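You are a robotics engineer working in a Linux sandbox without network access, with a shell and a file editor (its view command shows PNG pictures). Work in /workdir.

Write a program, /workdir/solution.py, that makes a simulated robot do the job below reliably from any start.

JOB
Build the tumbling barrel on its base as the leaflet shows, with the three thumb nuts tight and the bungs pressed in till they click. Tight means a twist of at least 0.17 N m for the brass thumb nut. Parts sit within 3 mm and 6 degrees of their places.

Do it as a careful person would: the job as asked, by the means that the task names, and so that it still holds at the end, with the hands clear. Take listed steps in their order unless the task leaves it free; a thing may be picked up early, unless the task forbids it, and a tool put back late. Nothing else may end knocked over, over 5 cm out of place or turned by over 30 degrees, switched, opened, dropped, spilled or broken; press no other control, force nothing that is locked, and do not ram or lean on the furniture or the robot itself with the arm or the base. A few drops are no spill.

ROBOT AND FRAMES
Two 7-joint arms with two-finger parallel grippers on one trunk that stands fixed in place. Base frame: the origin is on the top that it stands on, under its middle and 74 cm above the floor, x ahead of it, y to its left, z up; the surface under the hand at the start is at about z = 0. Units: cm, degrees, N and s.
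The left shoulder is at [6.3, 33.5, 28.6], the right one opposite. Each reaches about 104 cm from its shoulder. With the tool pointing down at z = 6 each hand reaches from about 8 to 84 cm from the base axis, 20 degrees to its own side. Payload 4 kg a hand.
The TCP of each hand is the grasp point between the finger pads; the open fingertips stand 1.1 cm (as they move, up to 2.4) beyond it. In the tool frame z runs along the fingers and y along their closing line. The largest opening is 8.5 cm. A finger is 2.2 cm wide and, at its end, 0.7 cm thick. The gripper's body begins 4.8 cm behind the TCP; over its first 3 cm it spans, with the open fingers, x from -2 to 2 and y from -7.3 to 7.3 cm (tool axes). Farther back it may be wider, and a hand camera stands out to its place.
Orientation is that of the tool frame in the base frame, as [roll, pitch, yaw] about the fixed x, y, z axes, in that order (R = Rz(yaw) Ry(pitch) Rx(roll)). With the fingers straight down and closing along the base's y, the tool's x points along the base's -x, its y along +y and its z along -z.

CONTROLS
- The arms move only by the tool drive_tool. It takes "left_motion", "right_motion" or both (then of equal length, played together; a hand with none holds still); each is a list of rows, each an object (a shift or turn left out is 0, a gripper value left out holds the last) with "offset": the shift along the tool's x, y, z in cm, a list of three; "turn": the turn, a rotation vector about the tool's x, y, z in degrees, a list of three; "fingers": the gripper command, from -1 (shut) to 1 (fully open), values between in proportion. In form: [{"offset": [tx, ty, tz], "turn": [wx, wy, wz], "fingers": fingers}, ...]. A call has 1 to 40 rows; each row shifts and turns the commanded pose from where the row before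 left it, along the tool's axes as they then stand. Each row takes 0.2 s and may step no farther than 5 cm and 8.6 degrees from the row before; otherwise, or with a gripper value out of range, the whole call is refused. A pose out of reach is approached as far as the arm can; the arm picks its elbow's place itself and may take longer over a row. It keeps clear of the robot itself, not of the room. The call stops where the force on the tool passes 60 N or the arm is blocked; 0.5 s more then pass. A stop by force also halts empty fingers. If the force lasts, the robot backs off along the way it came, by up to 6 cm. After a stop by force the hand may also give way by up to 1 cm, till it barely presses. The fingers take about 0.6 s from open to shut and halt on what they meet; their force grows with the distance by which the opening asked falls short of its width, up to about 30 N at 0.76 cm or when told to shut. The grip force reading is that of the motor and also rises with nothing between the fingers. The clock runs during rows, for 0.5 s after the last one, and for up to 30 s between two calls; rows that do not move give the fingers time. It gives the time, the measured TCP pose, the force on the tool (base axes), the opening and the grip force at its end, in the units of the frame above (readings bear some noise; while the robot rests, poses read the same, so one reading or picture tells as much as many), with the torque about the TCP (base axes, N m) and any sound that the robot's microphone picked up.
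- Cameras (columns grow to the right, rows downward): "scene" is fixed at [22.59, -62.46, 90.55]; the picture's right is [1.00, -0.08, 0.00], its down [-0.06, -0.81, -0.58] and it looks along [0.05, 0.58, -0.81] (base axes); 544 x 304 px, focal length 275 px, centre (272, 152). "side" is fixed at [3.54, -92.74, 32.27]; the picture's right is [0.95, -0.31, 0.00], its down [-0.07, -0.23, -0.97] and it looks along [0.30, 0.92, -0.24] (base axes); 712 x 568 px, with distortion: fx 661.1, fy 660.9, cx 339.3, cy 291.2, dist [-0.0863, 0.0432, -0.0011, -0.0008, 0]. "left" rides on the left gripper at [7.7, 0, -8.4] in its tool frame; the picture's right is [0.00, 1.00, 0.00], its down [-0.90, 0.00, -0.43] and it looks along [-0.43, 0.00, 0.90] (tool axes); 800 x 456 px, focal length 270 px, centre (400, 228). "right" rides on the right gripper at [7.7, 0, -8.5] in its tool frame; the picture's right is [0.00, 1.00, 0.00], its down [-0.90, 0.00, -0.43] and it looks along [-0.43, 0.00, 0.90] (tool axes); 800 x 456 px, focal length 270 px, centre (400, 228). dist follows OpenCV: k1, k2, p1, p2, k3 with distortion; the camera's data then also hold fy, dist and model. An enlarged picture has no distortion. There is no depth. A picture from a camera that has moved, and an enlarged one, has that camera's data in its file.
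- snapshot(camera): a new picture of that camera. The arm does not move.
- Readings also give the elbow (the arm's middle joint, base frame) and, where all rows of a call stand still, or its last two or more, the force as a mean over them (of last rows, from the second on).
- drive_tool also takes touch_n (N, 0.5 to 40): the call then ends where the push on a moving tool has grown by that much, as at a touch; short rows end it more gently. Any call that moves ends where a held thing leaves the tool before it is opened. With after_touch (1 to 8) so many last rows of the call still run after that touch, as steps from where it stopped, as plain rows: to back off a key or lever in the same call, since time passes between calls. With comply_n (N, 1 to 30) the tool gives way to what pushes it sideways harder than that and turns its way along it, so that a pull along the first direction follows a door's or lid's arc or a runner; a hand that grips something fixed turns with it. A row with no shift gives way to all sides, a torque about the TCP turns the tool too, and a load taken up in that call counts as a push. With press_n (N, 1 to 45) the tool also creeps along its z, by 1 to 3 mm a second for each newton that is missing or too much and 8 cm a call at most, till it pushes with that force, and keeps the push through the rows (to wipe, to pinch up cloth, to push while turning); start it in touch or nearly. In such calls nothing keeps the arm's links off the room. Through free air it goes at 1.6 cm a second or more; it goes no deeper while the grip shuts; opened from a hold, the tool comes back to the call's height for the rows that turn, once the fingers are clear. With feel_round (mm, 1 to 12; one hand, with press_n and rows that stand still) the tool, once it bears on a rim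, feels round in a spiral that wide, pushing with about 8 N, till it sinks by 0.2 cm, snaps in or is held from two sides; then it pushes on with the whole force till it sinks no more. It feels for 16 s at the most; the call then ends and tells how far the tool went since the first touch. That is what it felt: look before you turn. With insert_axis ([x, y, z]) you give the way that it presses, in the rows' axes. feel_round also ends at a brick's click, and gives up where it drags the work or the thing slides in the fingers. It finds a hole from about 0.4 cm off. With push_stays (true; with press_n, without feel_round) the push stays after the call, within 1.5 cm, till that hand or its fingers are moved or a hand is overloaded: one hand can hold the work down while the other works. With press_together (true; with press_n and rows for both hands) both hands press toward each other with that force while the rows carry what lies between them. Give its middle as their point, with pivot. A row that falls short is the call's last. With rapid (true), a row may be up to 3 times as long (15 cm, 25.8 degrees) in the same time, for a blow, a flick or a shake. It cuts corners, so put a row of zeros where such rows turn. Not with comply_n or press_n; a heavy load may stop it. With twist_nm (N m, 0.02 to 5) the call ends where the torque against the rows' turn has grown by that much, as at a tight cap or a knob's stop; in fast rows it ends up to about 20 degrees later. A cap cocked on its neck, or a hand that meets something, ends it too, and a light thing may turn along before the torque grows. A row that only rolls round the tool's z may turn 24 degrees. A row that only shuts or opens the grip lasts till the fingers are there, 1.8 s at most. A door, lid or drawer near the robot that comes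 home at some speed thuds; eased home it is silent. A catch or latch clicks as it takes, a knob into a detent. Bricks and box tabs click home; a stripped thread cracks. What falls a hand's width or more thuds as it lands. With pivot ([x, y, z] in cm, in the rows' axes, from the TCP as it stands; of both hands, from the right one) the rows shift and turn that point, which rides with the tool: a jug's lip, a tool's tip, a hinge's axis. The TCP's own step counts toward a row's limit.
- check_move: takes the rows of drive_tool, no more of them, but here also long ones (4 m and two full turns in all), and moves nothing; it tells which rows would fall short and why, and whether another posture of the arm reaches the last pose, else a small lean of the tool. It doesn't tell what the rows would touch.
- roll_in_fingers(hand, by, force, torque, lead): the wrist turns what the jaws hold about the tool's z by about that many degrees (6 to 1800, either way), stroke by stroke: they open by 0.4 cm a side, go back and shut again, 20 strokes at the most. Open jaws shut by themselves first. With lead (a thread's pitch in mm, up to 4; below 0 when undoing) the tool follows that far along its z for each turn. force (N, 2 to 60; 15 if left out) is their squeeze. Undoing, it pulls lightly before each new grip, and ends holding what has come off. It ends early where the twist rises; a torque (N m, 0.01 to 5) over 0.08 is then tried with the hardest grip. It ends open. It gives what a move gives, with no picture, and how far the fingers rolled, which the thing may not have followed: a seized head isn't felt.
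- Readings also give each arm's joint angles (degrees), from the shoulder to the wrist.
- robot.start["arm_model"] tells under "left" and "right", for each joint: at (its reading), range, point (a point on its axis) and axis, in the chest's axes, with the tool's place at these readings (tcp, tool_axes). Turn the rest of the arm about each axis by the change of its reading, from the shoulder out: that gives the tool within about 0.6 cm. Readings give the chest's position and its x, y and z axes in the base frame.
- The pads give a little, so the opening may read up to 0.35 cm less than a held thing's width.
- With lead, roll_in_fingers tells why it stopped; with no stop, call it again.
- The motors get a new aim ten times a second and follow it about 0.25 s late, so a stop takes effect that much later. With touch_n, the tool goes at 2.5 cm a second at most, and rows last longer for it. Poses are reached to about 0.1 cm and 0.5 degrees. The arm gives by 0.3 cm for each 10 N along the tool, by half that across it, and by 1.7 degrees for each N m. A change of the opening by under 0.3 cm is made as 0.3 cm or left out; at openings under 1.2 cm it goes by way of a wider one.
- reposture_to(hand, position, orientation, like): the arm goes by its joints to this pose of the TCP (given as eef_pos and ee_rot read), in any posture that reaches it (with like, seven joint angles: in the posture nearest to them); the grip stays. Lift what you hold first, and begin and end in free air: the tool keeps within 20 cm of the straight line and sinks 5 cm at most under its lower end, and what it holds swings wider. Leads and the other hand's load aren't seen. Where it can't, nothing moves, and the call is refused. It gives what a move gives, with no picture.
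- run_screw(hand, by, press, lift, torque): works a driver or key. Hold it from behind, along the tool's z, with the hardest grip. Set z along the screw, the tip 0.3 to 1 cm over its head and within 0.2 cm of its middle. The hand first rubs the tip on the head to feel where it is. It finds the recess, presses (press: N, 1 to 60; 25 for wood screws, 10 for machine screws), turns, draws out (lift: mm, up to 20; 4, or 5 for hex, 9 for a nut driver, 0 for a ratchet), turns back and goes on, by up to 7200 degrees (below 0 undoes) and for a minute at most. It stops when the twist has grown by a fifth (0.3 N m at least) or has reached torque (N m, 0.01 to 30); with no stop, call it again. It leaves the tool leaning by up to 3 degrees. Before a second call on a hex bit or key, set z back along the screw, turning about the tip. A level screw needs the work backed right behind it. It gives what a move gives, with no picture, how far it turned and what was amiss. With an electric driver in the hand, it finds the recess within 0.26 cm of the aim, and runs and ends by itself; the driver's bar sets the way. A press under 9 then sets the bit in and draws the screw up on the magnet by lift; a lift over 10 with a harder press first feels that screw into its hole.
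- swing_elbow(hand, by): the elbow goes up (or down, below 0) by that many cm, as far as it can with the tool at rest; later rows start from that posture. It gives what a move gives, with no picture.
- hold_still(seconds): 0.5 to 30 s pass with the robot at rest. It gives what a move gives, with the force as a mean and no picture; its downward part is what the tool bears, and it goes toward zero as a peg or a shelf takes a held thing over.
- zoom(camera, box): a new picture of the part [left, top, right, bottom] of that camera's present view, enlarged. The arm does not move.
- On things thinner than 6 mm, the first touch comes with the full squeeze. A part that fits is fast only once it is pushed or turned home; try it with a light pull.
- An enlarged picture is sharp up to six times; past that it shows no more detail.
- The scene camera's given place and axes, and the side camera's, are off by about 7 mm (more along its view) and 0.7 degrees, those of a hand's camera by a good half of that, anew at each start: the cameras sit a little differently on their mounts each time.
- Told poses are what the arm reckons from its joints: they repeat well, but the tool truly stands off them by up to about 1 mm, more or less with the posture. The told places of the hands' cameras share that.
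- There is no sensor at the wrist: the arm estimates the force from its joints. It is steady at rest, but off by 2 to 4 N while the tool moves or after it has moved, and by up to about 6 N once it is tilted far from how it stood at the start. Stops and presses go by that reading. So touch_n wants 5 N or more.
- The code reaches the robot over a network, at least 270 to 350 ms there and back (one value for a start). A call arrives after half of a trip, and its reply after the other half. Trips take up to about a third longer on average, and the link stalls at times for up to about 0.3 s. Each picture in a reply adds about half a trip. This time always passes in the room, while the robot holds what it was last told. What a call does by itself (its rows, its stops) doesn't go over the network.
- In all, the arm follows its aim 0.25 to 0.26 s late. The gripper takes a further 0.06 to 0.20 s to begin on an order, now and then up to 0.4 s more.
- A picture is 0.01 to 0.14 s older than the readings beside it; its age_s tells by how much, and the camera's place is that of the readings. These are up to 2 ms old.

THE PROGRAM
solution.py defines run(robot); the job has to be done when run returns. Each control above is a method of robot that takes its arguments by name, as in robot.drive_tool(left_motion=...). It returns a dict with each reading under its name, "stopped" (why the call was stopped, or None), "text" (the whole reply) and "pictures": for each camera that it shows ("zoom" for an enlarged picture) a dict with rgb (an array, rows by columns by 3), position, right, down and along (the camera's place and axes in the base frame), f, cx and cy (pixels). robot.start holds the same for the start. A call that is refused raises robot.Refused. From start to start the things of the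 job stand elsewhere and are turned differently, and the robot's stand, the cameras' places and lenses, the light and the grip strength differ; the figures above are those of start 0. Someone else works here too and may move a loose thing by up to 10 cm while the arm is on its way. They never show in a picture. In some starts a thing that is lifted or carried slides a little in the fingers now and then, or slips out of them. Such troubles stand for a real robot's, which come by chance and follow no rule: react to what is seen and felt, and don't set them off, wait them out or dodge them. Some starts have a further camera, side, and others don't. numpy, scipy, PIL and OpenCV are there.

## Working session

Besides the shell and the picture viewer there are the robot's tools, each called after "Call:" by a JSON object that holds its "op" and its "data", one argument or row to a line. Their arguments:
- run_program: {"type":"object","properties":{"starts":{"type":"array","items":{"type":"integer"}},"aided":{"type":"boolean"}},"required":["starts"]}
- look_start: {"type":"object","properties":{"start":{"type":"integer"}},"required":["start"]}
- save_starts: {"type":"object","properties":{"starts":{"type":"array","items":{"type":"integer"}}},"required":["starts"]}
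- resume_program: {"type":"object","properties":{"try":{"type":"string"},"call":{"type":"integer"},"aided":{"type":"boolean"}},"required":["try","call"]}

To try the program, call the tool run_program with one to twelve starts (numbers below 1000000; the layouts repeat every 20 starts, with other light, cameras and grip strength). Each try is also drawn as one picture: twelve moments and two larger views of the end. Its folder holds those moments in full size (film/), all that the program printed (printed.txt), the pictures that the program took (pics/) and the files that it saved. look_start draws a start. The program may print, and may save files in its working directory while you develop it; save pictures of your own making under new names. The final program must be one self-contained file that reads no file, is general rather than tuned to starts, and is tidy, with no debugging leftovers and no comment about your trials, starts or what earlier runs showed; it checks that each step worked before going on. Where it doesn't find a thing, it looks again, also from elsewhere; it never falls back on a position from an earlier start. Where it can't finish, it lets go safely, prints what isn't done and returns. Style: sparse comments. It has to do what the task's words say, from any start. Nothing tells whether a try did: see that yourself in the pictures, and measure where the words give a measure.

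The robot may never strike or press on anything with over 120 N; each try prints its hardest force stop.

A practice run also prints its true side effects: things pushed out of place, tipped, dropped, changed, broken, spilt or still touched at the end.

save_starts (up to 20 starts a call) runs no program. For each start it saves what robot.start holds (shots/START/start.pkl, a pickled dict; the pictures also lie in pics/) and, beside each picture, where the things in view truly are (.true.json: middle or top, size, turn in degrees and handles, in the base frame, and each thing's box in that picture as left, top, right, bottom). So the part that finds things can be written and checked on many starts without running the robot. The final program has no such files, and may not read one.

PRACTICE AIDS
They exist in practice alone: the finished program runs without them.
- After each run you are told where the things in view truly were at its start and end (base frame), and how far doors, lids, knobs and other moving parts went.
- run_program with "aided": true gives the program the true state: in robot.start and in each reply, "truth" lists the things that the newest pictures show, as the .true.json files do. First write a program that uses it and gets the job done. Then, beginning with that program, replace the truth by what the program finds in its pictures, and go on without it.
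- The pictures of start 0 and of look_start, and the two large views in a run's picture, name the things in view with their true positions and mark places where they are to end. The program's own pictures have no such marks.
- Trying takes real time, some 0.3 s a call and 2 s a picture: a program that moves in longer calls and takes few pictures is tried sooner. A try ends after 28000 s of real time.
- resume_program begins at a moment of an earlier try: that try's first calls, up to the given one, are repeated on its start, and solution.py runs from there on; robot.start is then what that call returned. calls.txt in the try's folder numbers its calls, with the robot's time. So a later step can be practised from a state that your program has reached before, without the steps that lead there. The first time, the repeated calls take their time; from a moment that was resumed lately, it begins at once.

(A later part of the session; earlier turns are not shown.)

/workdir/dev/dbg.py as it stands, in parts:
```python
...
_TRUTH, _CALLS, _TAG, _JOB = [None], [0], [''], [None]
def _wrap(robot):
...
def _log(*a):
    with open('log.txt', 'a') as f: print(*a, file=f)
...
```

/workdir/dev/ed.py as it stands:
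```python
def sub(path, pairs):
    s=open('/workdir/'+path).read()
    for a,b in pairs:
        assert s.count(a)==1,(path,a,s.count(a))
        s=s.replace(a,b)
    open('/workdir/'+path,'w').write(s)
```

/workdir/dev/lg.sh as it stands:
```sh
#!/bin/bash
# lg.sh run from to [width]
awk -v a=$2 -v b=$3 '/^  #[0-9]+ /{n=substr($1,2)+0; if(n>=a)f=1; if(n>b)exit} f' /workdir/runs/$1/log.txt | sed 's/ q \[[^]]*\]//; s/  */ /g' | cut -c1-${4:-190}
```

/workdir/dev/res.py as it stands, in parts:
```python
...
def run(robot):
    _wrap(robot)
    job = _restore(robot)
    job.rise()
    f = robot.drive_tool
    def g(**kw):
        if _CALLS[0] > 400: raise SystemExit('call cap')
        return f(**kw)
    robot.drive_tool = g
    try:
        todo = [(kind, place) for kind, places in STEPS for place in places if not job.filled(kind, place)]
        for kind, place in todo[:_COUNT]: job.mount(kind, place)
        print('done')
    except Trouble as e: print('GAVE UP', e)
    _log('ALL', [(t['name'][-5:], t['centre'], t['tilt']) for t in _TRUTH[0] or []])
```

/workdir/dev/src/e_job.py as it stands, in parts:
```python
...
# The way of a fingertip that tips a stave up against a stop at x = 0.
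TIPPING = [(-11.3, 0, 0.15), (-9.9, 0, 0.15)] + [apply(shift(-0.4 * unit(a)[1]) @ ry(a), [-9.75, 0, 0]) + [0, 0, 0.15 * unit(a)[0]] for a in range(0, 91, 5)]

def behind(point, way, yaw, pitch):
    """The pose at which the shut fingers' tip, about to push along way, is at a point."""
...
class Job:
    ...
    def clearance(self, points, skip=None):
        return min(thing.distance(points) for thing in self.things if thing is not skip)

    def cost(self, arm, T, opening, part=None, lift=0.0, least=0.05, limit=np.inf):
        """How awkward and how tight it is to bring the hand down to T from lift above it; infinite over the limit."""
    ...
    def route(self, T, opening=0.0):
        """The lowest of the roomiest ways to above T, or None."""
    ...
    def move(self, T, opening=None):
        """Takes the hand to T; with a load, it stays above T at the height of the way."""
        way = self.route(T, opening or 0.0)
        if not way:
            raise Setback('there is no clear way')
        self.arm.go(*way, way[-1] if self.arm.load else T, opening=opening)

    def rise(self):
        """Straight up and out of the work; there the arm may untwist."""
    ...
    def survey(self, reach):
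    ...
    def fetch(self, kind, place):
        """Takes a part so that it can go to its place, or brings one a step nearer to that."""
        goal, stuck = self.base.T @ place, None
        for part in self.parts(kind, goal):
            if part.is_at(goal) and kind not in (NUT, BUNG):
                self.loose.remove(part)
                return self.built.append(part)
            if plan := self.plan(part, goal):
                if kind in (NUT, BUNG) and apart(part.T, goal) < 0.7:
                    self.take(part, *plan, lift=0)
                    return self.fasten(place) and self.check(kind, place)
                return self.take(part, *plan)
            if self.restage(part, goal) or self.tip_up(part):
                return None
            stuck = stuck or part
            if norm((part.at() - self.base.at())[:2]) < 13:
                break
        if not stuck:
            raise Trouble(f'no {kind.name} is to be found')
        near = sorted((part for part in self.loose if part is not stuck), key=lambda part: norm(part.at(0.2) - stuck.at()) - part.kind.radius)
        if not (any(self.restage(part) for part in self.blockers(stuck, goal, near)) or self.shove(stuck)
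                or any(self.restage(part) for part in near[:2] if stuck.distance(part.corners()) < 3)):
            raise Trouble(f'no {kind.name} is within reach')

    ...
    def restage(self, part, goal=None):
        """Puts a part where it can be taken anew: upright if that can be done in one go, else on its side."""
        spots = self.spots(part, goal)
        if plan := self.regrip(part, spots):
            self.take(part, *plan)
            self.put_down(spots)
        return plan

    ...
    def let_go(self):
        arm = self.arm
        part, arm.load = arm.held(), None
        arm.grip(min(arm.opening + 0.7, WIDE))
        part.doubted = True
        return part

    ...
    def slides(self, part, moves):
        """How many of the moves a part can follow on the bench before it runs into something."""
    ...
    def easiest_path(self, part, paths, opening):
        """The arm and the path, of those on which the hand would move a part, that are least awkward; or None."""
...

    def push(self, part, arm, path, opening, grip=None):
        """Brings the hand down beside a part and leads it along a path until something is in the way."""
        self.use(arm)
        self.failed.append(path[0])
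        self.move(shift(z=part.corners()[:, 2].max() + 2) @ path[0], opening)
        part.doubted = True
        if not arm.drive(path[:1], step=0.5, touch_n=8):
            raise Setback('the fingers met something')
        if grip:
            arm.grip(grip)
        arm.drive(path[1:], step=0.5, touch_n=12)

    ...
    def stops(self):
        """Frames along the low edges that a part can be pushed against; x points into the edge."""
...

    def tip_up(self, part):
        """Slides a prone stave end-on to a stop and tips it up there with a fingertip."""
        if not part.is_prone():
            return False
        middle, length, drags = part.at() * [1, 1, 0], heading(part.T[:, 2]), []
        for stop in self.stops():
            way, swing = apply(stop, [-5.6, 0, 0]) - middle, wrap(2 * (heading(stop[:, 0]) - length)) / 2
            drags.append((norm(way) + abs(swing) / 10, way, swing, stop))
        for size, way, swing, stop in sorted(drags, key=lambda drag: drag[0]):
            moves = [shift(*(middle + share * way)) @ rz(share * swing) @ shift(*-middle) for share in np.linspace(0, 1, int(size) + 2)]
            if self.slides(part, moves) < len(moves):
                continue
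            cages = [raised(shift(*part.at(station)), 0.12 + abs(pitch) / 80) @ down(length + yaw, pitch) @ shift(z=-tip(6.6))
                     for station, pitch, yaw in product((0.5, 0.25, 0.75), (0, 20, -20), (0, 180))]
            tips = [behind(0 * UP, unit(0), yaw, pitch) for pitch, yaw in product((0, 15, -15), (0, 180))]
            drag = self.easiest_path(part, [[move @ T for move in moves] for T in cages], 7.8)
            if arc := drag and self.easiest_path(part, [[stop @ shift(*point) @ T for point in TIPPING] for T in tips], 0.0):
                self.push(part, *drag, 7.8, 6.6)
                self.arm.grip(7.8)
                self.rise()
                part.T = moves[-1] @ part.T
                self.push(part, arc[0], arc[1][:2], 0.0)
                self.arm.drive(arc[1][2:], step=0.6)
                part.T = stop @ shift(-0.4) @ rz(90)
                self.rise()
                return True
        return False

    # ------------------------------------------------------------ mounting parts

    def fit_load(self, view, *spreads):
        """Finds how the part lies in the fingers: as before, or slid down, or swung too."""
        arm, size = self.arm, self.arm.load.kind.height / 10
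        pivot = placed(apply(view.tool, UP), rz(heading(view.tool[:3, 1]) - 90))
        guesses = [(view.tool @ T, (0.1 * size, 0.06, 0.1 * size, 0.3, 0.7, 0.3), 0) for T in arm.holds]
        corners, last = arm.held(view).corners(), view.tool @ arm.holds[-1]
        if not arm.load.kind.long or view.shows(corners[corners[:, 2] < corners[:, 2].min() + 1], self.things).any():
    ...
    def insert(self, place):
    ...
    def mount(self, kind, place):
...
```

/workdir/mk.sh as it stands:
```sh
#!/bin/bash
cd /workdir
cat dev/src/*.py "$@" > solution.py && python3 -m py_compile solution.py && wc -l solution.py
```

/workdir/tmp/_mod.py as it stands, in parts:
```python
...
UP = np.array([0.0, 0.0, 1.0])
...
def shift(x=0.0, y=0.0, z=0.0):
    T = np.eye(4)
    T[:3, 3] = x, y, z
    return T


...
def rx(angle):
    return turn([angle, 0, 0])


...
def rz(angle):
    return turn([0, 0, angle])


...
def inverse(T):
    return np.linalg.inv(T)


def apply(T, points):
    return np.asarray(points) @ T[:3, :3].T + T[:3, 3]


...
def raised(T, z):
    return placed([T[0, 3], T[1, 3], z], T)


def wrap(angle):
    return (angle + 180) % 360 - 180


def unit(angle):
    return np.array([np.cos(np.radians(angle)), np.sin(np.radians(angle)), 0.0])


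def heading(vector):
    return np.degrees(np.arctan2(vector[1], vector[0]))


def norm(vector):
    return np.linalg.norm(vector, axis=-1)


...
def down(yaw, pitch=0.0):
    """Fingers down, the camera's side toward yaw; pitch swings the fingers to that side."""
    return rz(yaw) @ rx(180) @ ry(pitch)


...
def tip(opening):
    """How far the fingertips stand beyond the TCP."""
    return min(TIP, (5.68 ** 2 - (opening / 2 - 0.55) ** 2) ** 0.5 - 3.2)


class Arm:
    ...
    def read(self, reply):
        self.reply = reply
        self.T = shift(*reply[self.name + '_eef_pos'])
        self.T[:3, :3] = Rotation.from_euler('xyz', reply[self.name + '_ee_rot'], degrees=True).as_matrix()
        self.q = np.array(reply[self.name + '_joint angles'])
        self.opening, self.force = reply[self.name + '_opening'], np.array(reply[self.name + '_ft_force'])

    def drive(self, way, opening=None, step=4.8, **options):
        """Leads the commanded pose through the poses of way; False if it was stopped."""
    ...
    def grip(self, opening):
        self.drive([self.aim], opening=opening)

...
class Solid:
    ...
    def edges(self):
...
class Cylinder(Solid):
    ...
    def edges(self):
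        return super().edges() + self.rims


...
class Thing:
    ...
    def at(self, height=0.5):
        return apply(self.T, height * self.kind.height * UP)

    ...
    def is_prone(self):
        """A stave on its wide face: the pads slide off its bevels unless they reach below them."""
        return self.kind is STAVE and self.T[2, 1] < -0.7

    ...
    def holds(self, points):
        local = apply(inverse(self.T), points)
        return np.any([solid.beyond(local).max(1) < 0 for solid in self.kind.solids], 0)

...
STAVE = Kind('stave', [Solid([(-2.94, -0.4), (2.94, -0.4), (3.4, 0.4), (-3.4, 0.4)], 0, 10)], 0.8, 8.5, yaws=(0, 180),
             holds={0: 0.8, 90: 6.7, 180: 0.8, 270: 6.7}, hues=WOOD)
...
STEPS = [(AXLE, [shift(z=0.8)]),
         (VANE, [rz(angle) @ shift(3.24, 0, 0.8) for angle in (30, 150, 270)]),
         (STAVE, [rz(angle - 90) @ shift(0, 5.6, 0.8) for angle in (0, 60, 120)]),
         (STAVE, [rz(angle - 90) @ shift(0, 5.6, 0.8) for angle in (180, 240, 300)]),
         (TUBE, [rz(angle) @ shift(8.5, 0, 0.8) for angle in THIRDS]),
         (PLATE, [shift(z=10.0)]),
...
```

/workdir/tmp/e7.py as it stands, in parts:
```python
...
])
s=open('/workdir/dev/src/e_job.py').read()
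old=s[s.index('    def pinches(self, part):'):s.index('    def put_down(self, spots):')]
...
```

```bash
cd /workdir && python3 - <<'E'
import sys; sys.path.insert(0,'dev')
from ed import sub
s=open('dev/src/e_job.py').read()
a=s.index("    def tip_up(self, part):"); b=s.index("    # ------------------------------------------------------------ mounting parts")
new='''    def tip_up(self, part):
        """Tips a prone stave up against a stop with a fingertip, or first drags it end-on to one."""
        middle, length, drags = part.at() * [1, 1, 0], heading(part.T[:, 2]), []
        for stop in self.stops():
            way, swing = apply(stop, [-5.6, 0, 0]) - middle, wrap(2 * (heading(stop[:, 0]) - length)) / 2
            drags.append((norm(way) + abs(swing) / 10, way, swing, stop))
        tips = [behind(0 * UP, unit(0), yaw, pitch) for pitch, yaw in product((0, 15, -15), (0, 180))]
        grips = [raised(shift(*part.at(station)), 0.12 + abs(pitch) / 80) @ down(length + yaw, pitch) @ shift(z=-tip(6.4))
                 for station, pitch, yaw in product((0.5, 0.25, 0.75), (0, 20, -20), (0, 180))]
        for size, way, swing, stop in sorted(drags, key=lambda drag: drag[0]):
            moves = [shift(*(middle + share * way)) @ rz(share * swing) @ shift(*-middle) for share in np.linspace(0, 1, int(size) + 2)]
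            arcs = [[stop @ shift(*point) @ T for point in TIPPING] for T in tips]
            if self.slides(part, moves) < len(moves) or not (arc := self.easiest_path(part, arcs, 0.0)):
                continue
            if size < 1.3:
                self.push(part, arc[0], arc[1][:2], 0.0)
                self.arm.drive(arc[1][2:], step=0.6)
                part.T = stop @ shift(-0.4) @ rz(90)
            elif drag := self.easiest_path(part, [[move @ T for move in moves] for T in grips], 7.8):
                self.push(part, *drag, 7.8, shut=True)
                part.T = raised(self.arm.T, drag[1][0][2, 3]) @ inverse(drag[1][0]) @ part.T
                self.arm.grip(7.8)
            else:
                continue
            self.rise()
            return True
        return False

'''
open('dev/src/e_job.py','w').write(s[:a]+new+s[b:])
sub('dev/src/e_job.py',[("opening, grip=None):","opening, shut=False):"),("""        if grip:
            arm.grip(grip)
""","""        if shut:
            arm.grip(0.0)
"""),("TIPPING = [(-11.3, 0, 0.15), (-9.9, 0, 0.15)]","TIPPING = [(-12.2, 0, 0.15), (-9.9, 0, 0.15)]"),
("self.restage(part, goal) or self.tip_up(part):","self.restage(part, goal) or part.is_prone() and self.tip_up(part):")])
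E
cat > dev/topple.py <<'E'

# dev overlay: lays a stave prone somewhere, then mounts it
def run(robot):
    _wrap(robot)
    rng = np.random.default_rng(int(abs(robot.start['pictures']['scene']['position'][0]) * 1e4) + 1)
    job = Job(robot); _JOB[0] = job
    job.survey(40)
    f = robot.drive_tool
    def g(**kw):
        if _CALLS[0] > 330: raise SystemExit('call cap')
        return f(**kw)
    robot.drive_tool = g
    place = STEPS[2][1][0]
    job.fetch(STAVE, place)
    arm, G = job.arm, inverse(job.arm.holds[0])
    for _ in range(3000):
        goal = job.station @ shift(rng.uniform(-25, 25), rng.uniform(-35, 35)) @ rz(rng.uniform(0, 360))
        lying = goal @ shift(0, 0.8, 0.4) @ rx(-90)
        if goal[0, 3] > 14 and job.clearance(apply(lying, STAVE.edges[:, :3])) > 1.5 and job.cost(arm, goal @ G, 3, None, 15, 1) < 3 and job.cost(arm, goal @ shift(y=5) @ G, 3, None, 15, 1) < 3 and job.route(goal @ G):
            break
    job.move(shift(z=2) @ goal @ G)
    arm.drive([shift(z=0.15) @ goal @ G], step=0.5, touch_n=8)
    job.let_go(); arm.grip(2.5)
    arm.drive([goal @ shift(y=3, z=0.6) @ G, goal @ shift(y=5, z=3) @ G], step=0.5)
    job.rise()
    part = Thing(STAVE, lying); part.doubted = True; job.loose.append(part)
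    _log('TOPPLED')
    try:
        for n in range(12):
            try:
                if arm.load or job.arm.load: break
                job.loose = [p for p in job.loose]
                keep = job.plan
                job.plan = lambda p, g, keep=keep: None if p in job.loose and not p.doubted and abs(p.T[2, 3] - 0.6) < 0.05 and 0 else keep(p, g)
                job.fetch(STAVE, place)
            except Setback as e:
                print('setback', e)
                with suppress(Setback): job.rise()
        if job.arm.load: job.mount(STAVE, place)
        print('done')
    except Trouble as e: print('GAVE UP', e)
    _log('ALL', [(t['name'][-5:], t['centre'], t['tilt']) for t in _TRUTH[0] or [] if 'stave' in t['name']])
E
python3 - <<'E'
s=open('/workdir/dev/topple.py').read()
a=s.index("    try:\n        for n in range(12):"); b=s.index("    except Trouble as e")
s=s[:a]+"    try:\n        job.mount(STAVE, place)\n        print('done')\n"+s[b:]
open('/workdir/dev/topple.py','w').write(s)
E
./mk.sh dev/dbg.py dev/topple.py
```

```text
1838 solution.py
```

Call:
{"op": "run_program", "data": {
  "starts": [20,21,23,25],
  "aided": true
}}

```text
start 20: the program crashed; ended at 933 s after 333 calls; force stops 0; side effects: none; picture: runs/037_start20/film.png
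truly, at the start (base frame, cm): wooden stave middle [21.5, 18.0, 5.6], turned -90.0 degrees; wooden stave middle [25.5, 18.0, 5.6], turned -90.0 degrees; wooden stave middle [29.5, 18.0, 5.6], turned -90.0 degrees; wooden stave middle [33.5, 18.0, 5.6], turned -90.0 degrees; wooden stave middle [37.5, 18.0, 5.6], turned -90.0 degrees; wooden stave middle [41.5, 18.0, 5.6], turned -90.0 degrees; blue vane middle [21.5, 27.5, 5.5], turned -90.0 degrees; blue vane middle [26.0, 27.5, 5.5], turned -90.0 degrees; blue vane middle [30.5, 27.5, 5.5], turned -90.0 degrees; six-sided axle middle [39.0, 27.5, 7.6], turned -90.0 degrees; spacer tube middle [24.5, 34.4, 5.6], turned -90.0 degrees; spacer tube middle [31.5, 34.4, 5.6], turned -90.0 degrees; spacer tube middle [38.5, 34.4, 5.6], turned -90.0 degrees; green end plate middle [23.4, -25.3, 1.9], turned -86.0 degrees; brass thumb nut middle [54.3, -25.1, 0.8], turned 86.0 degrees; orange bung middle [43.5, -43.7, 1.2], turned 137.0 degrees
truly, at the end (base frame, cm): wooden stave middle [21.5, 18.0, 5.6], turned -90.0 degrees; wooden stave middle [25.5, 18.0, 5.6], turned -90.0 degrees; wooden stave middle [29.5, 18.0, 5.6], turned -90.0 degrees; wooden stave middle [33.5, 18.0, 5.6], turned -90.0 degrees; wooden stave middle [37.5, 18.0, 5.6], turned -90.0 degrees; wooden stave middle [13.7, 15.9, 0.4], turned 90.0 degrees; blue vane middle [21.5, 27.5, 5.5], turned -90.0 degrees; blue vane middle [26.0, 27.5, 5.5], turned -90.0 degrees; blue vane middle [30.5, 27.5, 5.5], turned -90.0 degrees; six-sided axle middle [39.0, 27.5, 7.6], turned -90.0 degrees; spacer tube middle [24.5, 34.4, 5.6], turned -90.0 degrees; spacer tube middle [31.5, 34.4, 5.6], turned -90.0 degrees; spacer tube middle [38.5, 34.4, 5.6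], turned -90.0 degrees; green end plate middle [23.4, -25.3, 1.9], turned -86.0 degrees; brass thumb nut middle [54.3, -25.1, 0.8], turned 86.0 degrees; orange bung middle [43.5, -43.7, 1.2], turned 137.0 degrees
stave: the fingers met something
stave: the grip failed
call cap

start 21: the program ran to its end; ended at 477 s after 171 calls; force stops 0; side effects: none; picture: runs/037_start21/film.png
truly, at the start (base frame, cm): wooden stave middle [26.5, -12.0, 5.6], turned -90.0 degrees; wooden stave middle [30.5, -12.0, 5.6], turned -90.0 degrees; wooden stave middle [34.5, -12.0, 5.6], turned -90.0 degrees; wooden stave middle [38.5, -12.0, 5.6], turned -90.0 degrees; wooden stave middle [42.5, -12.0, 5.6], turned -90.0 degrees; wooden stave middle [46.5, -12.0, 5.6], turned -90.0 degrees; blue vane middle [26.5, -2.5, 5.5], turned -90.0 degrees; blue vane middle [31.0, -2.5, 5.5], turned -90.0 degrees; blue vane middle [35.5, -2.5, 5.5], turned -90.0 degrees; six-sided axle middle [44.0, -2.5, 7.6], turned -90.0 degrees; spacer tube middle [29.5, 4.4, 5.6], turned -90.0 degrees; spacer tube middle [36.5, 4.4, 5.6], turned -90.0 degrees; spacer tube middle [43.5, 4.4, 5.6], turned -90.0 degrees; green end plate middle [22.4, -56.4, 1.9], turned -65.0 degrees; brass thumb nut middle [39.7, -68.5, 0.8], turned 93.0 degrees; orange bung middle [61.4, -57.0, 1.2], turned 146.0 degrees
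truly, at the end (base frame, cm): wooden stave middle [26.5, -12.0, 5.6], turned -90.0 degrees; wooden stave middle [30.5, -12.0, 5.6], turned -90.0 degrees; wooden stave middle [34.5, -12.0, 5.6], turned -90.0 degrees; wooden stave middle [38.5, -12.0, 5.6], turned -90.0 degrees; wooden stave middle [42.1, -30.0, 5.8], turned -90.0 degrees; wooden stave middle [21.4, -33.4, 0.4], turned -90.0 degrees; blue vane middle [26.5, -2.5, 5.5], turned -90.0 degrees; blue vane middle [31.0, -2.5, 5.5], turned -90.0 degrees; blue vane middle [35.5, -2.5, 5.5], turned -90.0 degrees; six-sided axle middle [44.0, -2.5, 7.6], turned -90.0 degrees; spacer tube middle [29.5, 4.4, 5.6], turned -90.0 degrees; spacer tube middle [36.5, 4.4, 5.6], turned -90.0 degrees; spacer tube middle [43.5, 4.4, 5.6], turned -90.0 degrees; green end plate middle [22.4, -56.4, 1.9], turned -65.0 degrees; brass thumb nut middle [39.7, -68.5, 0.8], turned 93.0 degrees; orange bung middle [61.4, -57.0, 1.2], turned 146.0 degrees
stave: the arm was held up
done

start 23: the program ran to its end; ended at 357 s after 139 calls; force stops 0; side effects: none; picture: runs/037_start23/film.png
truly, at the start (base frame, cm): wooden stave middle [21.5, 8.0, 5.6], turned -90.0 degrees; wooden stave middle [25.5, 8.0, 5.6], turned -90.0 degrees; wooden stave middle [29.5, 8.0, 5.6], turned -90.0 degrees; wooden stave middle [33.5, 8.0, 5.6], turned -90.0 degrees; wooden stave middle [37.5, 8.0, 5.6], turned -90.0 degrees; wooden stave middle [41.5, 8.0, 5.6], turned -90.0 degrees; blue vane middle [21.5, 17.5, 5.5], turned -90.0 degrees; blue vane middle [26.0, 17.5, 5.5], turned -90.0 degrees; blue vane middle [30.5, 17.5, 5.5], turned -90.0 degrees; six-sided axle middle [39.0, 17.5, 7.6], turned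 -90.0 degrees; spacer tube middle [24.5, 24.4, 5.6], turned -90.0 degrees; spacer tube middle [31.5, 24.4, 5.6], turned -90.0 degrees; spacer tube middle [38.5, 24.4, 5.6], turned -90.0 degrees; green end plate middle [22.9, -33.0, 1.9], turned -98.0 degrees; brass thumb nut middle [39.6, -32.8, 0.9], turned -135.0 degrees; orange bung middle [44.7, -13.0, 1.2], turned -123.0 degrees
truly, at the end (base frame, cm): wooden stave middle [21.5, 8.0, 5.6], turned -90.0 degrees; wooden stave middle [25.5, 8.0, 5.6], turned -90.0 degrees; wooden stave middle [29.5, 8.0, 5.6], turned -90.0 degrees; wooden stave middle [33.5, 8.0, 5.6], turned -90.0 degrees; wooden stave middle [37.5, 8.0, 5.6], turned -90.0 degrees; wooden stave middle [37.1, -10.0, 5.8], turned -90.0 degrees; blue vane middle [21.5, 17.5, 5.5], turned -90.0 degrees; blue vane middle [26.0, 17.5, 5.5], turned -90.0 degrees; blue vane middle [30.5, 17.5, 5.5], turned -90.0 degrees; six-sided axle middle [39.0, 17.5, 7.6], turned -90.0 degrees; spacer tube middle [24.5, 24.4, 5.6], turned -90.0 degrees; spacer tube middle [31.5, 24.4, 5.6], turned -90.0 degrees; spacer tube middle [38.5, 24.4, 5.6], turned -90.0 degrees; green end plate middle [22.9, -33.0, 1.9], turned -98.0 degrees; brass thumb nut middle [39.6, -32.8, 0.9], turned -135.0 degrees; orange bung middle [44.7, -13.0, 1.2], turned -123.0 degrees
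done

start 25: the program ran to its end; ended at 440 s after 164 calls; force stops 1, the hardest at 60 N; side effects: none; picture: runs/037_start25/film.png
truly, at the start (base frame, cm): wooden stave middle [26.5, 18.0, 5.6], turned -90.0 degrees; wooden stave middle [30.5, 18.0, 5.6], turned -90.0 degrees; wooden stave middle [34.5, 18.0, 5.6], turned -90.0 degrees; wooden stave middle [38.5, 18.0, 5.6], turned -90.0 degrees; wooden stave middle [42.5, 18.0, 5.6], turned -90.0 degrees; wooden stave middle [46.5, 18.0, 5.6], turned -90.0 degrees; blue vane middle [26.5, 27.5, 5.5], turned -90.0 degrees; blue vane middle [31.0, 27.5, 5.5], turned -90.0 degrees; blue vane middle [35.5, 27.5, 5.5], turned -90.0 degrees; six-sided axle middle [44.0, 27.5, 7.6], turned -90.0 degrees; spacer tube middle [29.5, 34.4, 5.6], turned -90.0 degrees; spacer tube middle [36.5, 34.4, 5.6], turned -90.0 degrees; spacer tube middle [43.5, 34.4, 5.6], turned -90.0 degrees; green end plate middle [27.0, -23.6, 1.9], turned 176.0 degrees; brass thumb nut middle [63.0, -27.1, 0.8], turned 7.0 degrees; orange bung middle [49.7, 1.0, 1.2], turned -91.0 degrees
truly, at the end (base frame, cm): wooden stave middle [26.5, 18.0, 5.6], turned -90.0 degrees; wooden stave middle [30.5, 18.0, 5.6], turned -90.0 degrees; wooden stave middle [34.5, 18.0, 5.6], turned -90.0 degrees; wooden stave middle [38.5, 18.0, 5.6], turned -90.0 degrees; wooden stave middle [42.1, 0.1, 5.8], turned -90.0 degrees; wooden stave middle [68.8, 29.8, 0.4], turned -41.0 degrees; blue vane middle [26.5, 27.5, 5.5], turned -90.0 degrees; blue vane middle [31.0, 27.5, 5.5], turned -90.0 degrees; blue vane middle [35.5, 27.5, 5.5], turned -90.0 degrees; six-sided axle middle [44.0, 27.5, 7.6], turned -90.0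 degrees; spacer tube middle [29.5, 34.4, 5.6], turned -90.0 degrees; spacer tube middle [36.5, 34.4, 5.6], turned -90.0 degrees; spacer tube middle [43.5, 34.4, 5.6], turned -90.0 degrees; green end plate middle [27.0, -23.6, 1.9], turned 176.0 degrees; brass thumb nut middle [63.0, -27.1, 0.8], turned 7.0 degrees; orange bung middle [49.7, 1.0, 1.2], turned -91.0 degrees
done
```

```bash
cd /workdir && for n in 20 21 23 25; do echo == $n; awk '/TOPPLED/{f=1} f' runs/037_start$n/log.txt | awk '/^  #[0-9]+ /{n=$1} /^(>|!!!|  ->)/{print n, $0}' | cut -c1-130 | grep -v "examine True" | head -48; done
```

```text
== 20
 > examine stave [17.36 -2.41  0.4 ] yaw 26.9 lean 90.0 cpu 15
#49 > restage stave [17.41 -2.68  0.32] yaw 26.7 lean 89.7 [37.19 -0.03  0.8 ] yaw -89.9 lean 0.0 cpu 16
#49   -> restage False cpu 16
#49 > tip_up stave [17.41 -2.68  0.32] yaw 26.7 lean 89.7 cpu 16
#49 > push stave [17.41 -2.68  0.32] yaw 26.7 lean 89.7 right   cpu 17
#61   -> tip_up True cpu 18
#61 > examine stave [21.48  1.89  0.34] yaw 79.6 lean 89.9 cpu 18
#68   -> examine False cpu 20
#68 > search stave [16.57  2.79  0.34] cpu 20
#76 > examine stave [12.12  6.72  0.3 ] yaw -100.0 lean 90.2 cpu 26
#80 > restage stave [12.06  6.71  0.26] yaw -99.9 lean 89.2 [37.19 -0.03  0.8 ] yaw -89.9 lean 0.0 cpu 27
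#80   -> restage False cpu 28
#80 > tip_up stave [12.06  6.71  0.26] yaw -99.9 lean 89.2 cpu 28
#80 > push stave [12.06  6.71  0.26] yaw -99.9 lean 89.2 right   cpu 28
#91   -> tip_up True cpu 28
#91 > examine stave [12.52  7.03  0.27] yaw -109.8 lean 89.3 cpu 28
#98   -> examine False cpu 30
#98 > search stave [17.22  5.34  0.34] cpu 30
#106 > examine stave [13.54 10.32  0.33] yaw -109.4 lean 90.3 cpu 37
#110 > restage stave [22.96  6.95  0.33] yaw 70.3 lean 89.7 [37.19 -0.03  0.8 ] yaw -89.9 lean 0.0 cpu 38
#110   -> restage False cpu 38
#110 > tip_up stave [22.96  6.95  0.33] yaw 70.3 lean 89.7 cpu 38
#110 > push stave [22.96  6.95  0.33] yaw 70.3 lean 89.7 right   cpu 39
#119   -> tip_up True cpu 40
#119 > examine stave [22.77  5.4   0.33] yaw 60.1 lean 89.6 cpu 40
#122 > restage stave [14.11 10.1   0.23] yaw -122.0 lean 89.2 [37.19 -0.03  0.8 ] yaw -89.9 lean 0.0 cpu 40
#122   -> restage False cpu 41
#122 > tip_up stave [14.11 10.1   0.23] yaw -122.0 lean 89.2 cpu 41
#122 > push stave [14.11 10.1   0.23] yaw -122.0 lean 89.2 right   cpu 41
#126 !!! push Setback the fingers met something
#126 !!! tip_up Setback the fingers met something
#130 > examine stave [14.11 10.1   0.23] yaw -122.0 lean 89.2 cpu 41
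#137   -> examine False cpu 43
#137 > search stave [18.35  7.45  0.3 ] cpu 43
#145 > examine stave [ 6.97 15.67  0.33] yaw -122.0 lean 89.8 cpu 50
#149 > restage stave [15.49 10.36  0.28] yaw 58.0 lean 89.5 [37.19 -0.03  0.8 ] yaw -89.9 lean 0.0 cpu 51
#149   -> restage False cpu 51
#149 > tip_up stave [15.49 10.36  0.28] yaw 58.0 lean 89.5 cpu 51
#149 > push stave [15.49 10.36  0.28] yaw 58.0 lean 89.5 right   cpu 51
#158   -> tip_up True cpu 52
#158 > examine stave [18.17 15.13  0.27] yaw 89.7 lean 89.3 cpu 52
#165 > restage stave [ 8.15 13.68  0.19] yaw 90.3 lean 89.2 [37.19 -0.03  0.8 ] yaw -89.9 lean 0.0 cpu 54
#165 > take stave [ 8.15 13.68  0.19] yaw 90.3 lean 89.2 right [0.02 1.9  1.12] yaw 90.0 lean 75.0   cpu 55
#173 !!! take Setback the grip failed
#173 !!! restage Setback the grip failed
#175 > examine stave [ 8.12 13.6   0.2 ] yaw 90.0 lean 89.2 cpu 56
#178 > restage stave [ 8.09 13.71  0.23] yaw -90.7 lean 89.2 [37.19 -0.03  0.8 ] yaw -89.9 lean 0.0 cpu 57
#178   -> restage False cpu 57
== 21
 > examine stave [18.85 -9.67  0.42] yaw 171.6 lean 90.1 cpu 15
#51 > restage stave [ 17.44 -18.97   0.3 ] yaw -8.3 lean 88.7 [ 42.05 -29.92   0.8 ] yaw -89.9 lean 0.0 cpu 16
#51   -> restage False cpu 17
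#51 > tip_up stave [ 17.44 -18.97   0.3 ] yaw -8.3 lean 88.7 cpu 17
#51 > push stave [ 17.44 -18.97   0.3 ] yaw -8.3 lean 88.7 left   cpu 18
#62   -> tip_up True cpu 19
#62 > examine stave [ 26.77 -26.54   0.3 ] yaw 70.0 lean 88.7 cpu 20
#69   -> examine False cpu 22
#69 > search stave [ 22.07 -24.83   0.42] cpu 22
#77 > examine stave [ 25.2  -30.24   0.4 ] yaw 66.2 lean 89.6 cpu 28
#81 > restage stave [ 25.19 -30.3    0.33] yaw 66.1 lean 89.8 [ 42.05 -29.92   0.8 ] yaw -89.9 lean 0.0 cpu 29
#81   -> restage False cpu 29
#81 > tip_up stave [ 25.19 -30.3    0.33] yaw 66.1 lean 89.8 cpu 29
#81 > push stave [ 25.19 -30.3    0.33] yaw 66.1 lean 89.8 left   cpu 29
#92   -> tip_up True cpu 30
#92 > examine stave [ 26.32 -28.44   0.34] yaw 79.9 lean 89.9 cpu 30
#99   -> examine False cpu 32
#99 > search stave [ 21.4  -27.56   0.35] cpu 32
#107 > examine stave [ 15.98 -30.03   0.41] yaw -98.6 lean 89.6 cpu 39
#111 > restage stave [ 15.88 -30.     0.32] yaw -98.8 lean 89.2 [ 42.05 -29.92   0.8 ] yaw -89.9 lean 0.0 cpu 40
#111   -> restage False cpu 41
#111 > tip_up stave [ 15.88 -30.     0.32] yaw -98.8 lean 89.2 cpu 41
#111 > push stave [ 15.88 -30.     0.32] yaw -98.8 lean 89.2 left   cpu 41
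#122   -> tip_up True cpu 41
#122 > examine stave [ 16.17 -30.18   0.32] yaw -90.4 lean 89.2 cpu 41
#130   -> examine False cpu 44
#130 > search stave [ 21.17 -30.21   0.4 ] cpu 44
#139 > examine stave [ 26.38 -33.36   0.38] yaw 89.6 lean 89.8 cpu 51
#143 > restage stave [ 16.41 -33.3    0.41] yaw -90.2 lean 89.8 [ 42.05 -29.92   0.8 ] yaw -89.9 lean 0.0 cpu 52
#143   -> restage False cpu 52
#143 > tip_up stave [ 16.41 -33.3    0.41] yaw -90.2 lean 89.8 cpu 52
#143 > push stave [ 16.41 -33.3    0.41] yaw -90.2 lean 89.8 left   cpu 53
#146 !!! push Setback the arm was held up
#146 !!! tip_up Setback the arm was held up
#148 > take stave [ 42.47 -11.92   0.59] yaw -89.9 lean 0.1 right [-0.   -0.   10.93] yaw 180.0 lean 180.0   cpu 54
#157 > insert [5.6 0.  0.8] yaw -90.0 lean 0.0 cpu 56
#164 > settle [5.6 0.  0.8] yaw -90.0 lean 0.0 cpu 58
#166 > check stave [5.6 0.  0.8] yaw -90.0 lean 0.0 cpu 58
== 23
 > examine stave [16.96 -9.4   0.3 ] yaw 20.7 lean 89.9 cpu 16
#48 > restage stave [17.08 -9.61  0.28] yaw 20.7 lean 89.7 [37.13 -9.85  0.8 ] yaw -90.0 lean 0.0 cpu 17
#48   -> restage False cpu 17
#48 > tip_up stave [17.08 -9.61  0.28] yaw 20.7 lean 89.7 cpu 17
#48 > push stave [17.08 -9.61  0.28] yaw 20.7 lean 89.7 left   cpu 18
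#57   -> tip_up True cpu 18
#57 > examine stave [21.77 -6.43  0.29] yaw 69.6 lean 89.8 cpu 18
#65   -> examine False cpu 20
#65 > search stave [17.08 -4.69  0.3 ] cpu 20
#73 > examine stave [11.92 -4.85  0.36] yaw -110.2 lean 89.7 cpu 27
#77 > restage stave [11.89 -4.86  0.23] yaw -110.2 lean 89.1 [37.13 -9.85  0.8 ] yaw -90.0 lean 0.0 cpu 28
#77   -> restage False cpu 28
#77 > tip_up stave [11.89 -4.86  0.23] yaw -110.2 lean 89.1 cpu 28
#77 > push stave [11.89 -4.86  0.23] yaw -110.2 lean 89.1 left   cpu 28
#86   -> tip_up True cpu 28
#86 > examine stave [11.65 -6.45  0.22] yaw -100.3 lean 89.0 cpu 28
#93   -> examine False cpu 30
#93 > search stave [16.57 -7.34  0.31] cpu 30
#101 > examine stave [11.19 -8.97  0.36] yaw -100.4 lean 90.0 cpu 36
#105 > restage stave [ 21.02 -10.79   0.28] yaw 79.8 lean 89.6 [37.13 -9.85  0.8 ] yaw -90.0 lean 0.0 cpu 38
#105   -> restage False cpu 38
#105 > tip_up stave [ 21.02 -10.79   0.28] yaw 79.8 lean 89.6 cpu 38
#105 > push stave [ 21.02 -10.79   0.28] yaw 79.8 lean 89.6 left   cpu 38
#113   -> tip_up True cpu 38
#113 > examine stave [21.43 -9.85  0.  ] yaw 90.0 lean 0.0 cpu 38
#116 > take stave [21.39 -9.63 -0.15] yaw 81.3 lean 0.1 left [-0.   -0.   10.93] yaw 180.0 lean 180.0   cpu 39
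#124 > insert [5.6 0.  0.8] yaw -90.0 lean 0.0 cpu 40
#132 > settle [5.6 0.  0.8] yaw -90.0 lean 0.0 cpu 42
#134 > check stave [5.6 0.  0.8] yaw -90.0 lean 0.0 cpu 42
== 25
 > examine stave [59.14 31.2   0.36] yaw -35.4 lean 90.0 cpu 14
#49 > restage stave [58.78 30.77  0.3 ] yaw -35.5 lean 89.1 [42.05 -0.04  0.8 ] yaw -89.9 lean 0.0 cpu 15
#49   -> restage False cpu 16
#49 > tip_up stave [58.78 30.77  0.3 ] yaw -35.5 lean 89.1 cpu 16
#49 > push stave [58.78 30.77  0.3 ] yaw -35.5 lean 89.1 left   cpu 16
#58   -> tip_up True cpu 16
#58 > examine stave [59.01 30.93  0.27] yaw -38.2 lean 88.7 cpu 16
#68   -> examine False cpu 18
#68 > search stave [62.1  34.86  0.38] cpu 18
#76 > examine stave [66.98 37.35  0.44] yaw 145.5 lean 90.4 cpu 24
#80 > restage stave [61.29 29.07  0.27] yaw -34.7 lean 89.2 [42.05 -0.04  0.8 ] yaw -89.9 lean 0.0 cpu 25
#80   -> restage False cpu 26
#80 > tip_up stave [61.29 29.07  0.27] yaw -34.7 lean 89.2 cpu 26
#80 > push stave [61.29 29.07  0.27] yaw -34.7 lean 89.2 left   cpu 26
#89   -> tip_up True cpu 27
#89 > examine stave [61.01 29.31  0.22] yaw -38.2 lean 88.7 cpu 27
#98   -> examine False cpu 29
#98 > search stave [64.1  33.24  0.34] cpu 29
#106 > examine stave [63.91 27.08  0.39] yaw -37.4 lean 89.8 cpu 36
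#110 > restage stave [70.06 35.03  0.36] yaw 142.4 lean 89.7 [42.05 -0.04  0.8 ] yaw -89.9 lean 0.0 cpu 37
#110   -> restage False cpu 38
#110 > tip_up stave [70.06 35.03  0.36] yaw 142.4 lean 89.7 cpu 38
#110 > push stave [70.06 35.03  0.36] yaw 142.4 lean 89.7 left   cpu 38
#119   -> tip_up True cpu 39
#119 > examine stave [70.27 35.02  0.44] yaw 141.3 lean 90.3 cpu 39
#129   -> examine False cpu 41
#129 > search stave [67.14 31.12  0.42] cpu 41
#138 > examine stave [65.57 25.93  0.42] yaw -40.5 lean 90.1 cpu 47
#142 > restage stave [72.07 33.51  0.29] yaw 139.3 lean 89.9 [42.05 -0.04  0.8 ] yaw -89.9 lean 0.0 cpu 48
#142   -> restage False cpu 49
#142 > tip_up stave [72.07 33.51  0.29] yaw 139.3 lean 89.9 cpu 49
#142   -> tip_up False cpu 51
#142 > take stave [42.49 17.98  0.58] yaw -89.9 lean 0.0 left [ 0.    0.   10.93] yaw 0.0 lean 180.0   cpu 51
#150 > insert [5.6 0.  0.8] yaw -90.0 lean 0.0 cpu 52
#157 > settle [5.6 0.  0.8] yaw -90.0 lean 0.0 cpu 54
#159 > check stave [5.6 0.  0.8] yaw -90.0 lean 0.0 cpu 54
```

```bash
cd /workdir && dev/lg.sh 037_start23 48 57 200;  dev/lg.sh 037_start23 77 86 200; dev/lg.sh 037_start23 105 114 200; dev/lg.sh 037_start25 49 58 200; grep -n "force stop\|passes\|over 60\|stopped in row" runs/037_start25/log.txt | cut -c1-260 | head
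```

```text
 #48 129 l drive 22 [15.16 -4.61 12.74] [ 179.9 -0.2 -150. ] F [2. 0.5 0. ] op 8.48 
 best [47, 49] examine stave 0.59 [0.59 0.6 0.58 0.6 0.54] [17.08 -9.61 0.28] yaw 20.7 lean 89.7 moved [ 0.12 -0.21 -0.02] ERR [ 0.11 0.07 -0.1 ] tilt 90
 -> examine True cpu 17
> restage stave [17.08 -9.61 0.28] yaw 20.7 lean 89.7 [37.13 -9.85 0.8 ] yaw -90.0 lean 0.0 cpu 17
 -> restage False cpu 17
> tip_up stave [17.08 -9.61 0.28] yaw 20.7 lean 89.7 cpu 17
> push stave [17.08 -9.61 0.28] yaw 20.7 lean 89.7 left cpu 18
 #51 136 l drive 13 [15.29 -4.83 4.69] [179.7 0.2 -69.3] F [ 1.5 1.3 -0.8] op 7.76 
 #52 138 l drive 6 {'touch_n': 8} [15.22 -4.8 1.92] [179.7 0.3 -69.4] F [ 0.9 2.1 -2.4] op 7.76 
 #53 140 l drive 1 [15.26 -4.88 2.28] [179.9 -0.1 -69.2] F [0.1 4. 7.4] op 6.11 
 #54 142 l drive 7 {'touch_n': 12} [17.08 -4.68 2.41] [179.7 -0.1 -20.4] F [-0.2 1.2 9.4] op 6.0 
 #55 144 l drive 1 [17.08 -4.68 2.4 ] [179.7 -0.2 -20.3] F [ 1.9 -0.6 0. ] op 7.84 
 #56 145 l drive 2 [17.08 -4.52 3.89] [179.8 0.3 -19.8] F [1. 1.2 0.3] op 7.84 
 #57 147 l drive 4 [17.09 -4.49 21.97] [179.7 0.2 -19.8] F [-0.2 1.6 -1. ] op 7.84 
 -> tip_up True cpu 18
> examine stave [21.77 -6.43 0.29] yaw 69.6 lean 89.8 cpu 18
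 #77 210 l drive 22 [16.66 -6.47 12.99] [179.5 0. -0.1] F [0.2 4.1 0.7] op 8.51 
 best [76, 78] examine stave 0.57 [0.57 0.57 0.5 0.56 0.56] [11.89 -4.86 0.23] yaw -110.2 lean 89.1 moved [-0.04 -0.01 -0.13] ERR [-0.02 0.12 -0.09] tilt 90
 -> examine True cpu 28
> restage stave [11.89 -4.86 0.23] yaw -110.2 lean 89.1 [37.13 -9.85 0.8 ] yaw -90.0 lean 0.0 cpu 28
 -> restage False cpu 28
> tip_up stave [11.89 -4.86 0.23] yaw -110.2 lean 89.1 cpu 28
> push stave [11.89 -4.86 0.23] yaw -110.2 lean 89.1 left cpu 28
 #80 215 l drive 5 [16.65 -6.58 4.87] [179.7 -0.1 -20.1] F [-0.3 0. 0.8] op 7.84 
 #81 217 l drive 6 {'touch_n': 8} [16.66 -6.57 2.1 ] [179.7 -0.1 -20.1] F [2.3 3.4 1.5] op 7.84 
 #82 219 l drive 1 [16.68 -6.6 2.48] [179.6 -0.3 -20.1] F [-0.4 4.4 7.7] op 5.92 
 #83 220 l drive 2 {'touch_n': 12} [16.57 -7.33 2.56] [179.5 -0.1 -10.3] F [1.6 2.2 9.6] op 5.89 
 #84 222 l drive 1 [16.54 -7.36 2.54] [179.3 0. -10.5] F [-1.4 1. 0.4] op 7.84 
 #85 224 l drive 2 [16.53 -7.19 4.15] [179.7 -0.2 -10. ] F [ 1.5 0.5 -1.6] op 7.84 
 #86 225 l drive 4 [16.54 -7.08 22.19] [179.6 -0.3 -9.9] F [1.3 2.7 0. ] op 7.84 
 -> tip_up True cpu 28
> examine stave [11.65 -6.45 0.22] yaw -100.3 lean 89.0 cpu 28
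 #105 278 l drive 22 [16.17 -9.82 12.91] [-179.6 -0.3 -149.9] F [1.1 1.8 0.6] op 8.51 
 best [104, 106] examine stave 0.55 [0.55 0.52 0.49 0.55 0.54] [11.18 -9.01 0.35] yaw -100.2 lean 90.4 moved [-0.01 -0.04 -0.01] ERR [-0. 0.1 -0.09] tilt 90
 -> examine True cpu 38
> restage stave [ 21.02 -10.79 0.28] yaw 79.8 lean 89.6 [37.13 -9.85 0.8 ] yaw -90.0 lean 0.0 cpu 38
 -> restage False cpu 38
> tip_up stave [ 21.02 -10.79 0.28] yaw 79.8 lean 89.6 cpu 38
> push stave [ 21.02 -10.79 0.28] yaw 79.8 lean 89.6 left cpu 38
 #108 287 l drive 22 [ 8.6 -9.82 5.63] [179.8 0. 0. ] F [ 1.5 -0.7 -1.9] op 0.0 
 #109 289 l drive 6 {'touch_n': 8} [ 8.57 -9.89 2.86] [179.8 0. 0. ] F [ 1.6 2.6 -0.9] op 0.0 
 #110 291 l drive 5 {'touch_n': 12} [10.53 -9.93 2.88] [179.7 0.4 -0.3] F [-5.2 1. 0. ] op 0.0 
 #111 299 l drive 37 [20.42 -9.84 12.49] [179.8 0.1 0. ] F [-0.9 0.8 -0.4] op 0.0 
 #112 300 l drive 2 [20.35 -9.79 14.49] [179.7 0. 0. ] F [ 1.2 2.2 -1.2] op 0.0 
 #113 301 l drive 2 [20.35 -9.77 22.11] [179.7 0. 0. ] F [1. 0.3 0.1] op 0.0 
 -> tip_up True cpu 38
> examine stave [21.43 -9.85 0. ] yaw 90.0 lean 0.0 cpu 38
 #114 307 l drive 22 [21.45 -9.73 22.16] [-179.6 -0.2 -150. ] F [ 1.3 2.7 -0.7] op 8.51 
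 #49 136 l drive 18 [62.08 35.25 12.85] [-179.8 -0.1 60. ] F [-0.4 -1. 0.4] op 8.47 
 best [48, 50] examine stave 0.62 [0.53 0.62 0.5 0.62 0.5 ] [58.78 30.77 0.3 ] yaw -35.5 lean 89.1 moved [-0.37 -0.43 -0.05] ERR [-0.02 -0.06 -0.02] tilt 90
 -> examine True cpu 15
> restage stave [58.78 30.77 0.3 ] yaw -35.5 lean 89.1 [42.05 -0.04 0.8 ] yaw -89.9 lean 0.0 cpu 15
 -> restage False cpu 16
> tip_up stave [58.78 30.77 0.3 ] yaw -35.5 lean 89.1 cpu 16
> push stave [58.78 30.77 0.3 ] yaw -35.5 lean 89.1 left cpu 16
 #52 140 l drive 4 [61.75 34.85 4.88] [-179.9 0. 54.5] F [-0.5 -1.3 -0.8] op 7.77 
 #53 142 l drive 6 {'touch_n': 8} [61.75 34.84 1.95] [-179.9 0.1 54.6] F [ 0.5 -1. 0.4] op 7.77 
 #54 144 l drive 1 [62.01 34.9 3.19] [179.3 0. 54.5] F [-1. -0.4 -0.1] op 0.0 ['stopped in row 1 (left hand): the held thing left the tool; the commanded pose is now the measured one'] stopped in row 
 #55 146 l drive 28 {'touch_n': 12} [62.08 34.86 3.22] [179.4 -0.4 51.8] F [ 0.6 -0.9 -0.4] op 0.0 ['stopped in row 4 (left hand): the force on the tool changed by as much as was asked; the commanded 
 #56 147 l drive 1 [62.1 34.87 3.21] [179.6 0. 51.3] F [ 0.5 -1.2 -0.3] op 7.77 
 #57 149 l drive 3 [62.04 34.88 5.17] [179.5 0. 51.3] F [ 1.6 -1. -0.3] op 7.77 
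 #58 151 l drive 4 [61.98 34.92 21.85] [179.8 0. 51.3] F [-0.8 -1.6 0. ] op 7.77 
 -> tip_up True cpu 16
> examine stave [59.01 30.93 0.27] yaw -38.2 lean 88.7 cpu 16
57:  #54 144 l drive 1  [62.01 34.9   3.19] [179.3   0.   54.5] F [-1.  -0.4 -0.1] op 0.0 q [  1  50   6  82  -7  47 -47] ['stopped in row 1 (left hand): the held thing left the tool; the commanded pose is now the measured one'] stopped in row 1 (left hand): t
58:  #55 146 l drive 28 {'touch_n': 12} [62.08 34.86  3.22] [179.4  -0.4  51.8] F [ 0.6 -0.9 -0.4] op 0.0 q [  1  50   6  82  -6  47 -45] ['stopped in row 4 (left hand): the force on the tool changed by as much as was asked; the commanded pose now li'] stopped
93:  #86 230 l drive 30 {'touch_n': 12} [64.07 33.24  3.15] [179.1  -0.5  51.8] F [ 0.8 -2.   1.9] op 2.93 q [  5  53  10  78 -11  50 -44] ['stopped in row 4 (left hand): the force on the tool changed by as much as was asked; the commanded pose now li'] stoppe
99:  #90 239 l drive 10  [65.69 41.46 17.03] [178.7  -5.   -5.9] F [ 0.2 -1.2 -3.3] op 8.53 q [-11  43  -3  69   0  64  15] ['stopped in row 10 (left hand): the arm was blocked (hand on something outside); the commanded pose is now the '] stopped in row 10 (le
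127:  #116 320 l drive 36 {'touch_n': 12} [65.55 29.17  3.08] [179.2  -0.6  51.3] F [-1.8  1.2  6.8] op 3.6 q [ 10  54  12  73 -12  52 -47] ['stopped in row 3 (left hand): the force on the tool changed by as much as was asked; the commanded pose now li'] stopp
133:  #120 327 l drive 6  [69.64 34.42 15.  ] [176.3 -18.2  49. ] F [ 0.3 -1.2  3. ] op 8.47 q [ 15  43  19  77  -1  47 -50] ['stopped in row 6 (left hand): the force on the tool passed its limit at 60 N (the readings are from after the '] stopped in row 6 (le
180:  #157 432 l drive 7 {'touch_n': 10} [42.1  -0.08 11.77] [179.9   0.  -90. ] F [0.  0.  0.8] op 0.81 q [36 36 -9 93  7 51 42] ['stopped in row 7 (left hand): the force on the tool changed by as much as was asked; the commanded pose now li'] stopped in row 
```

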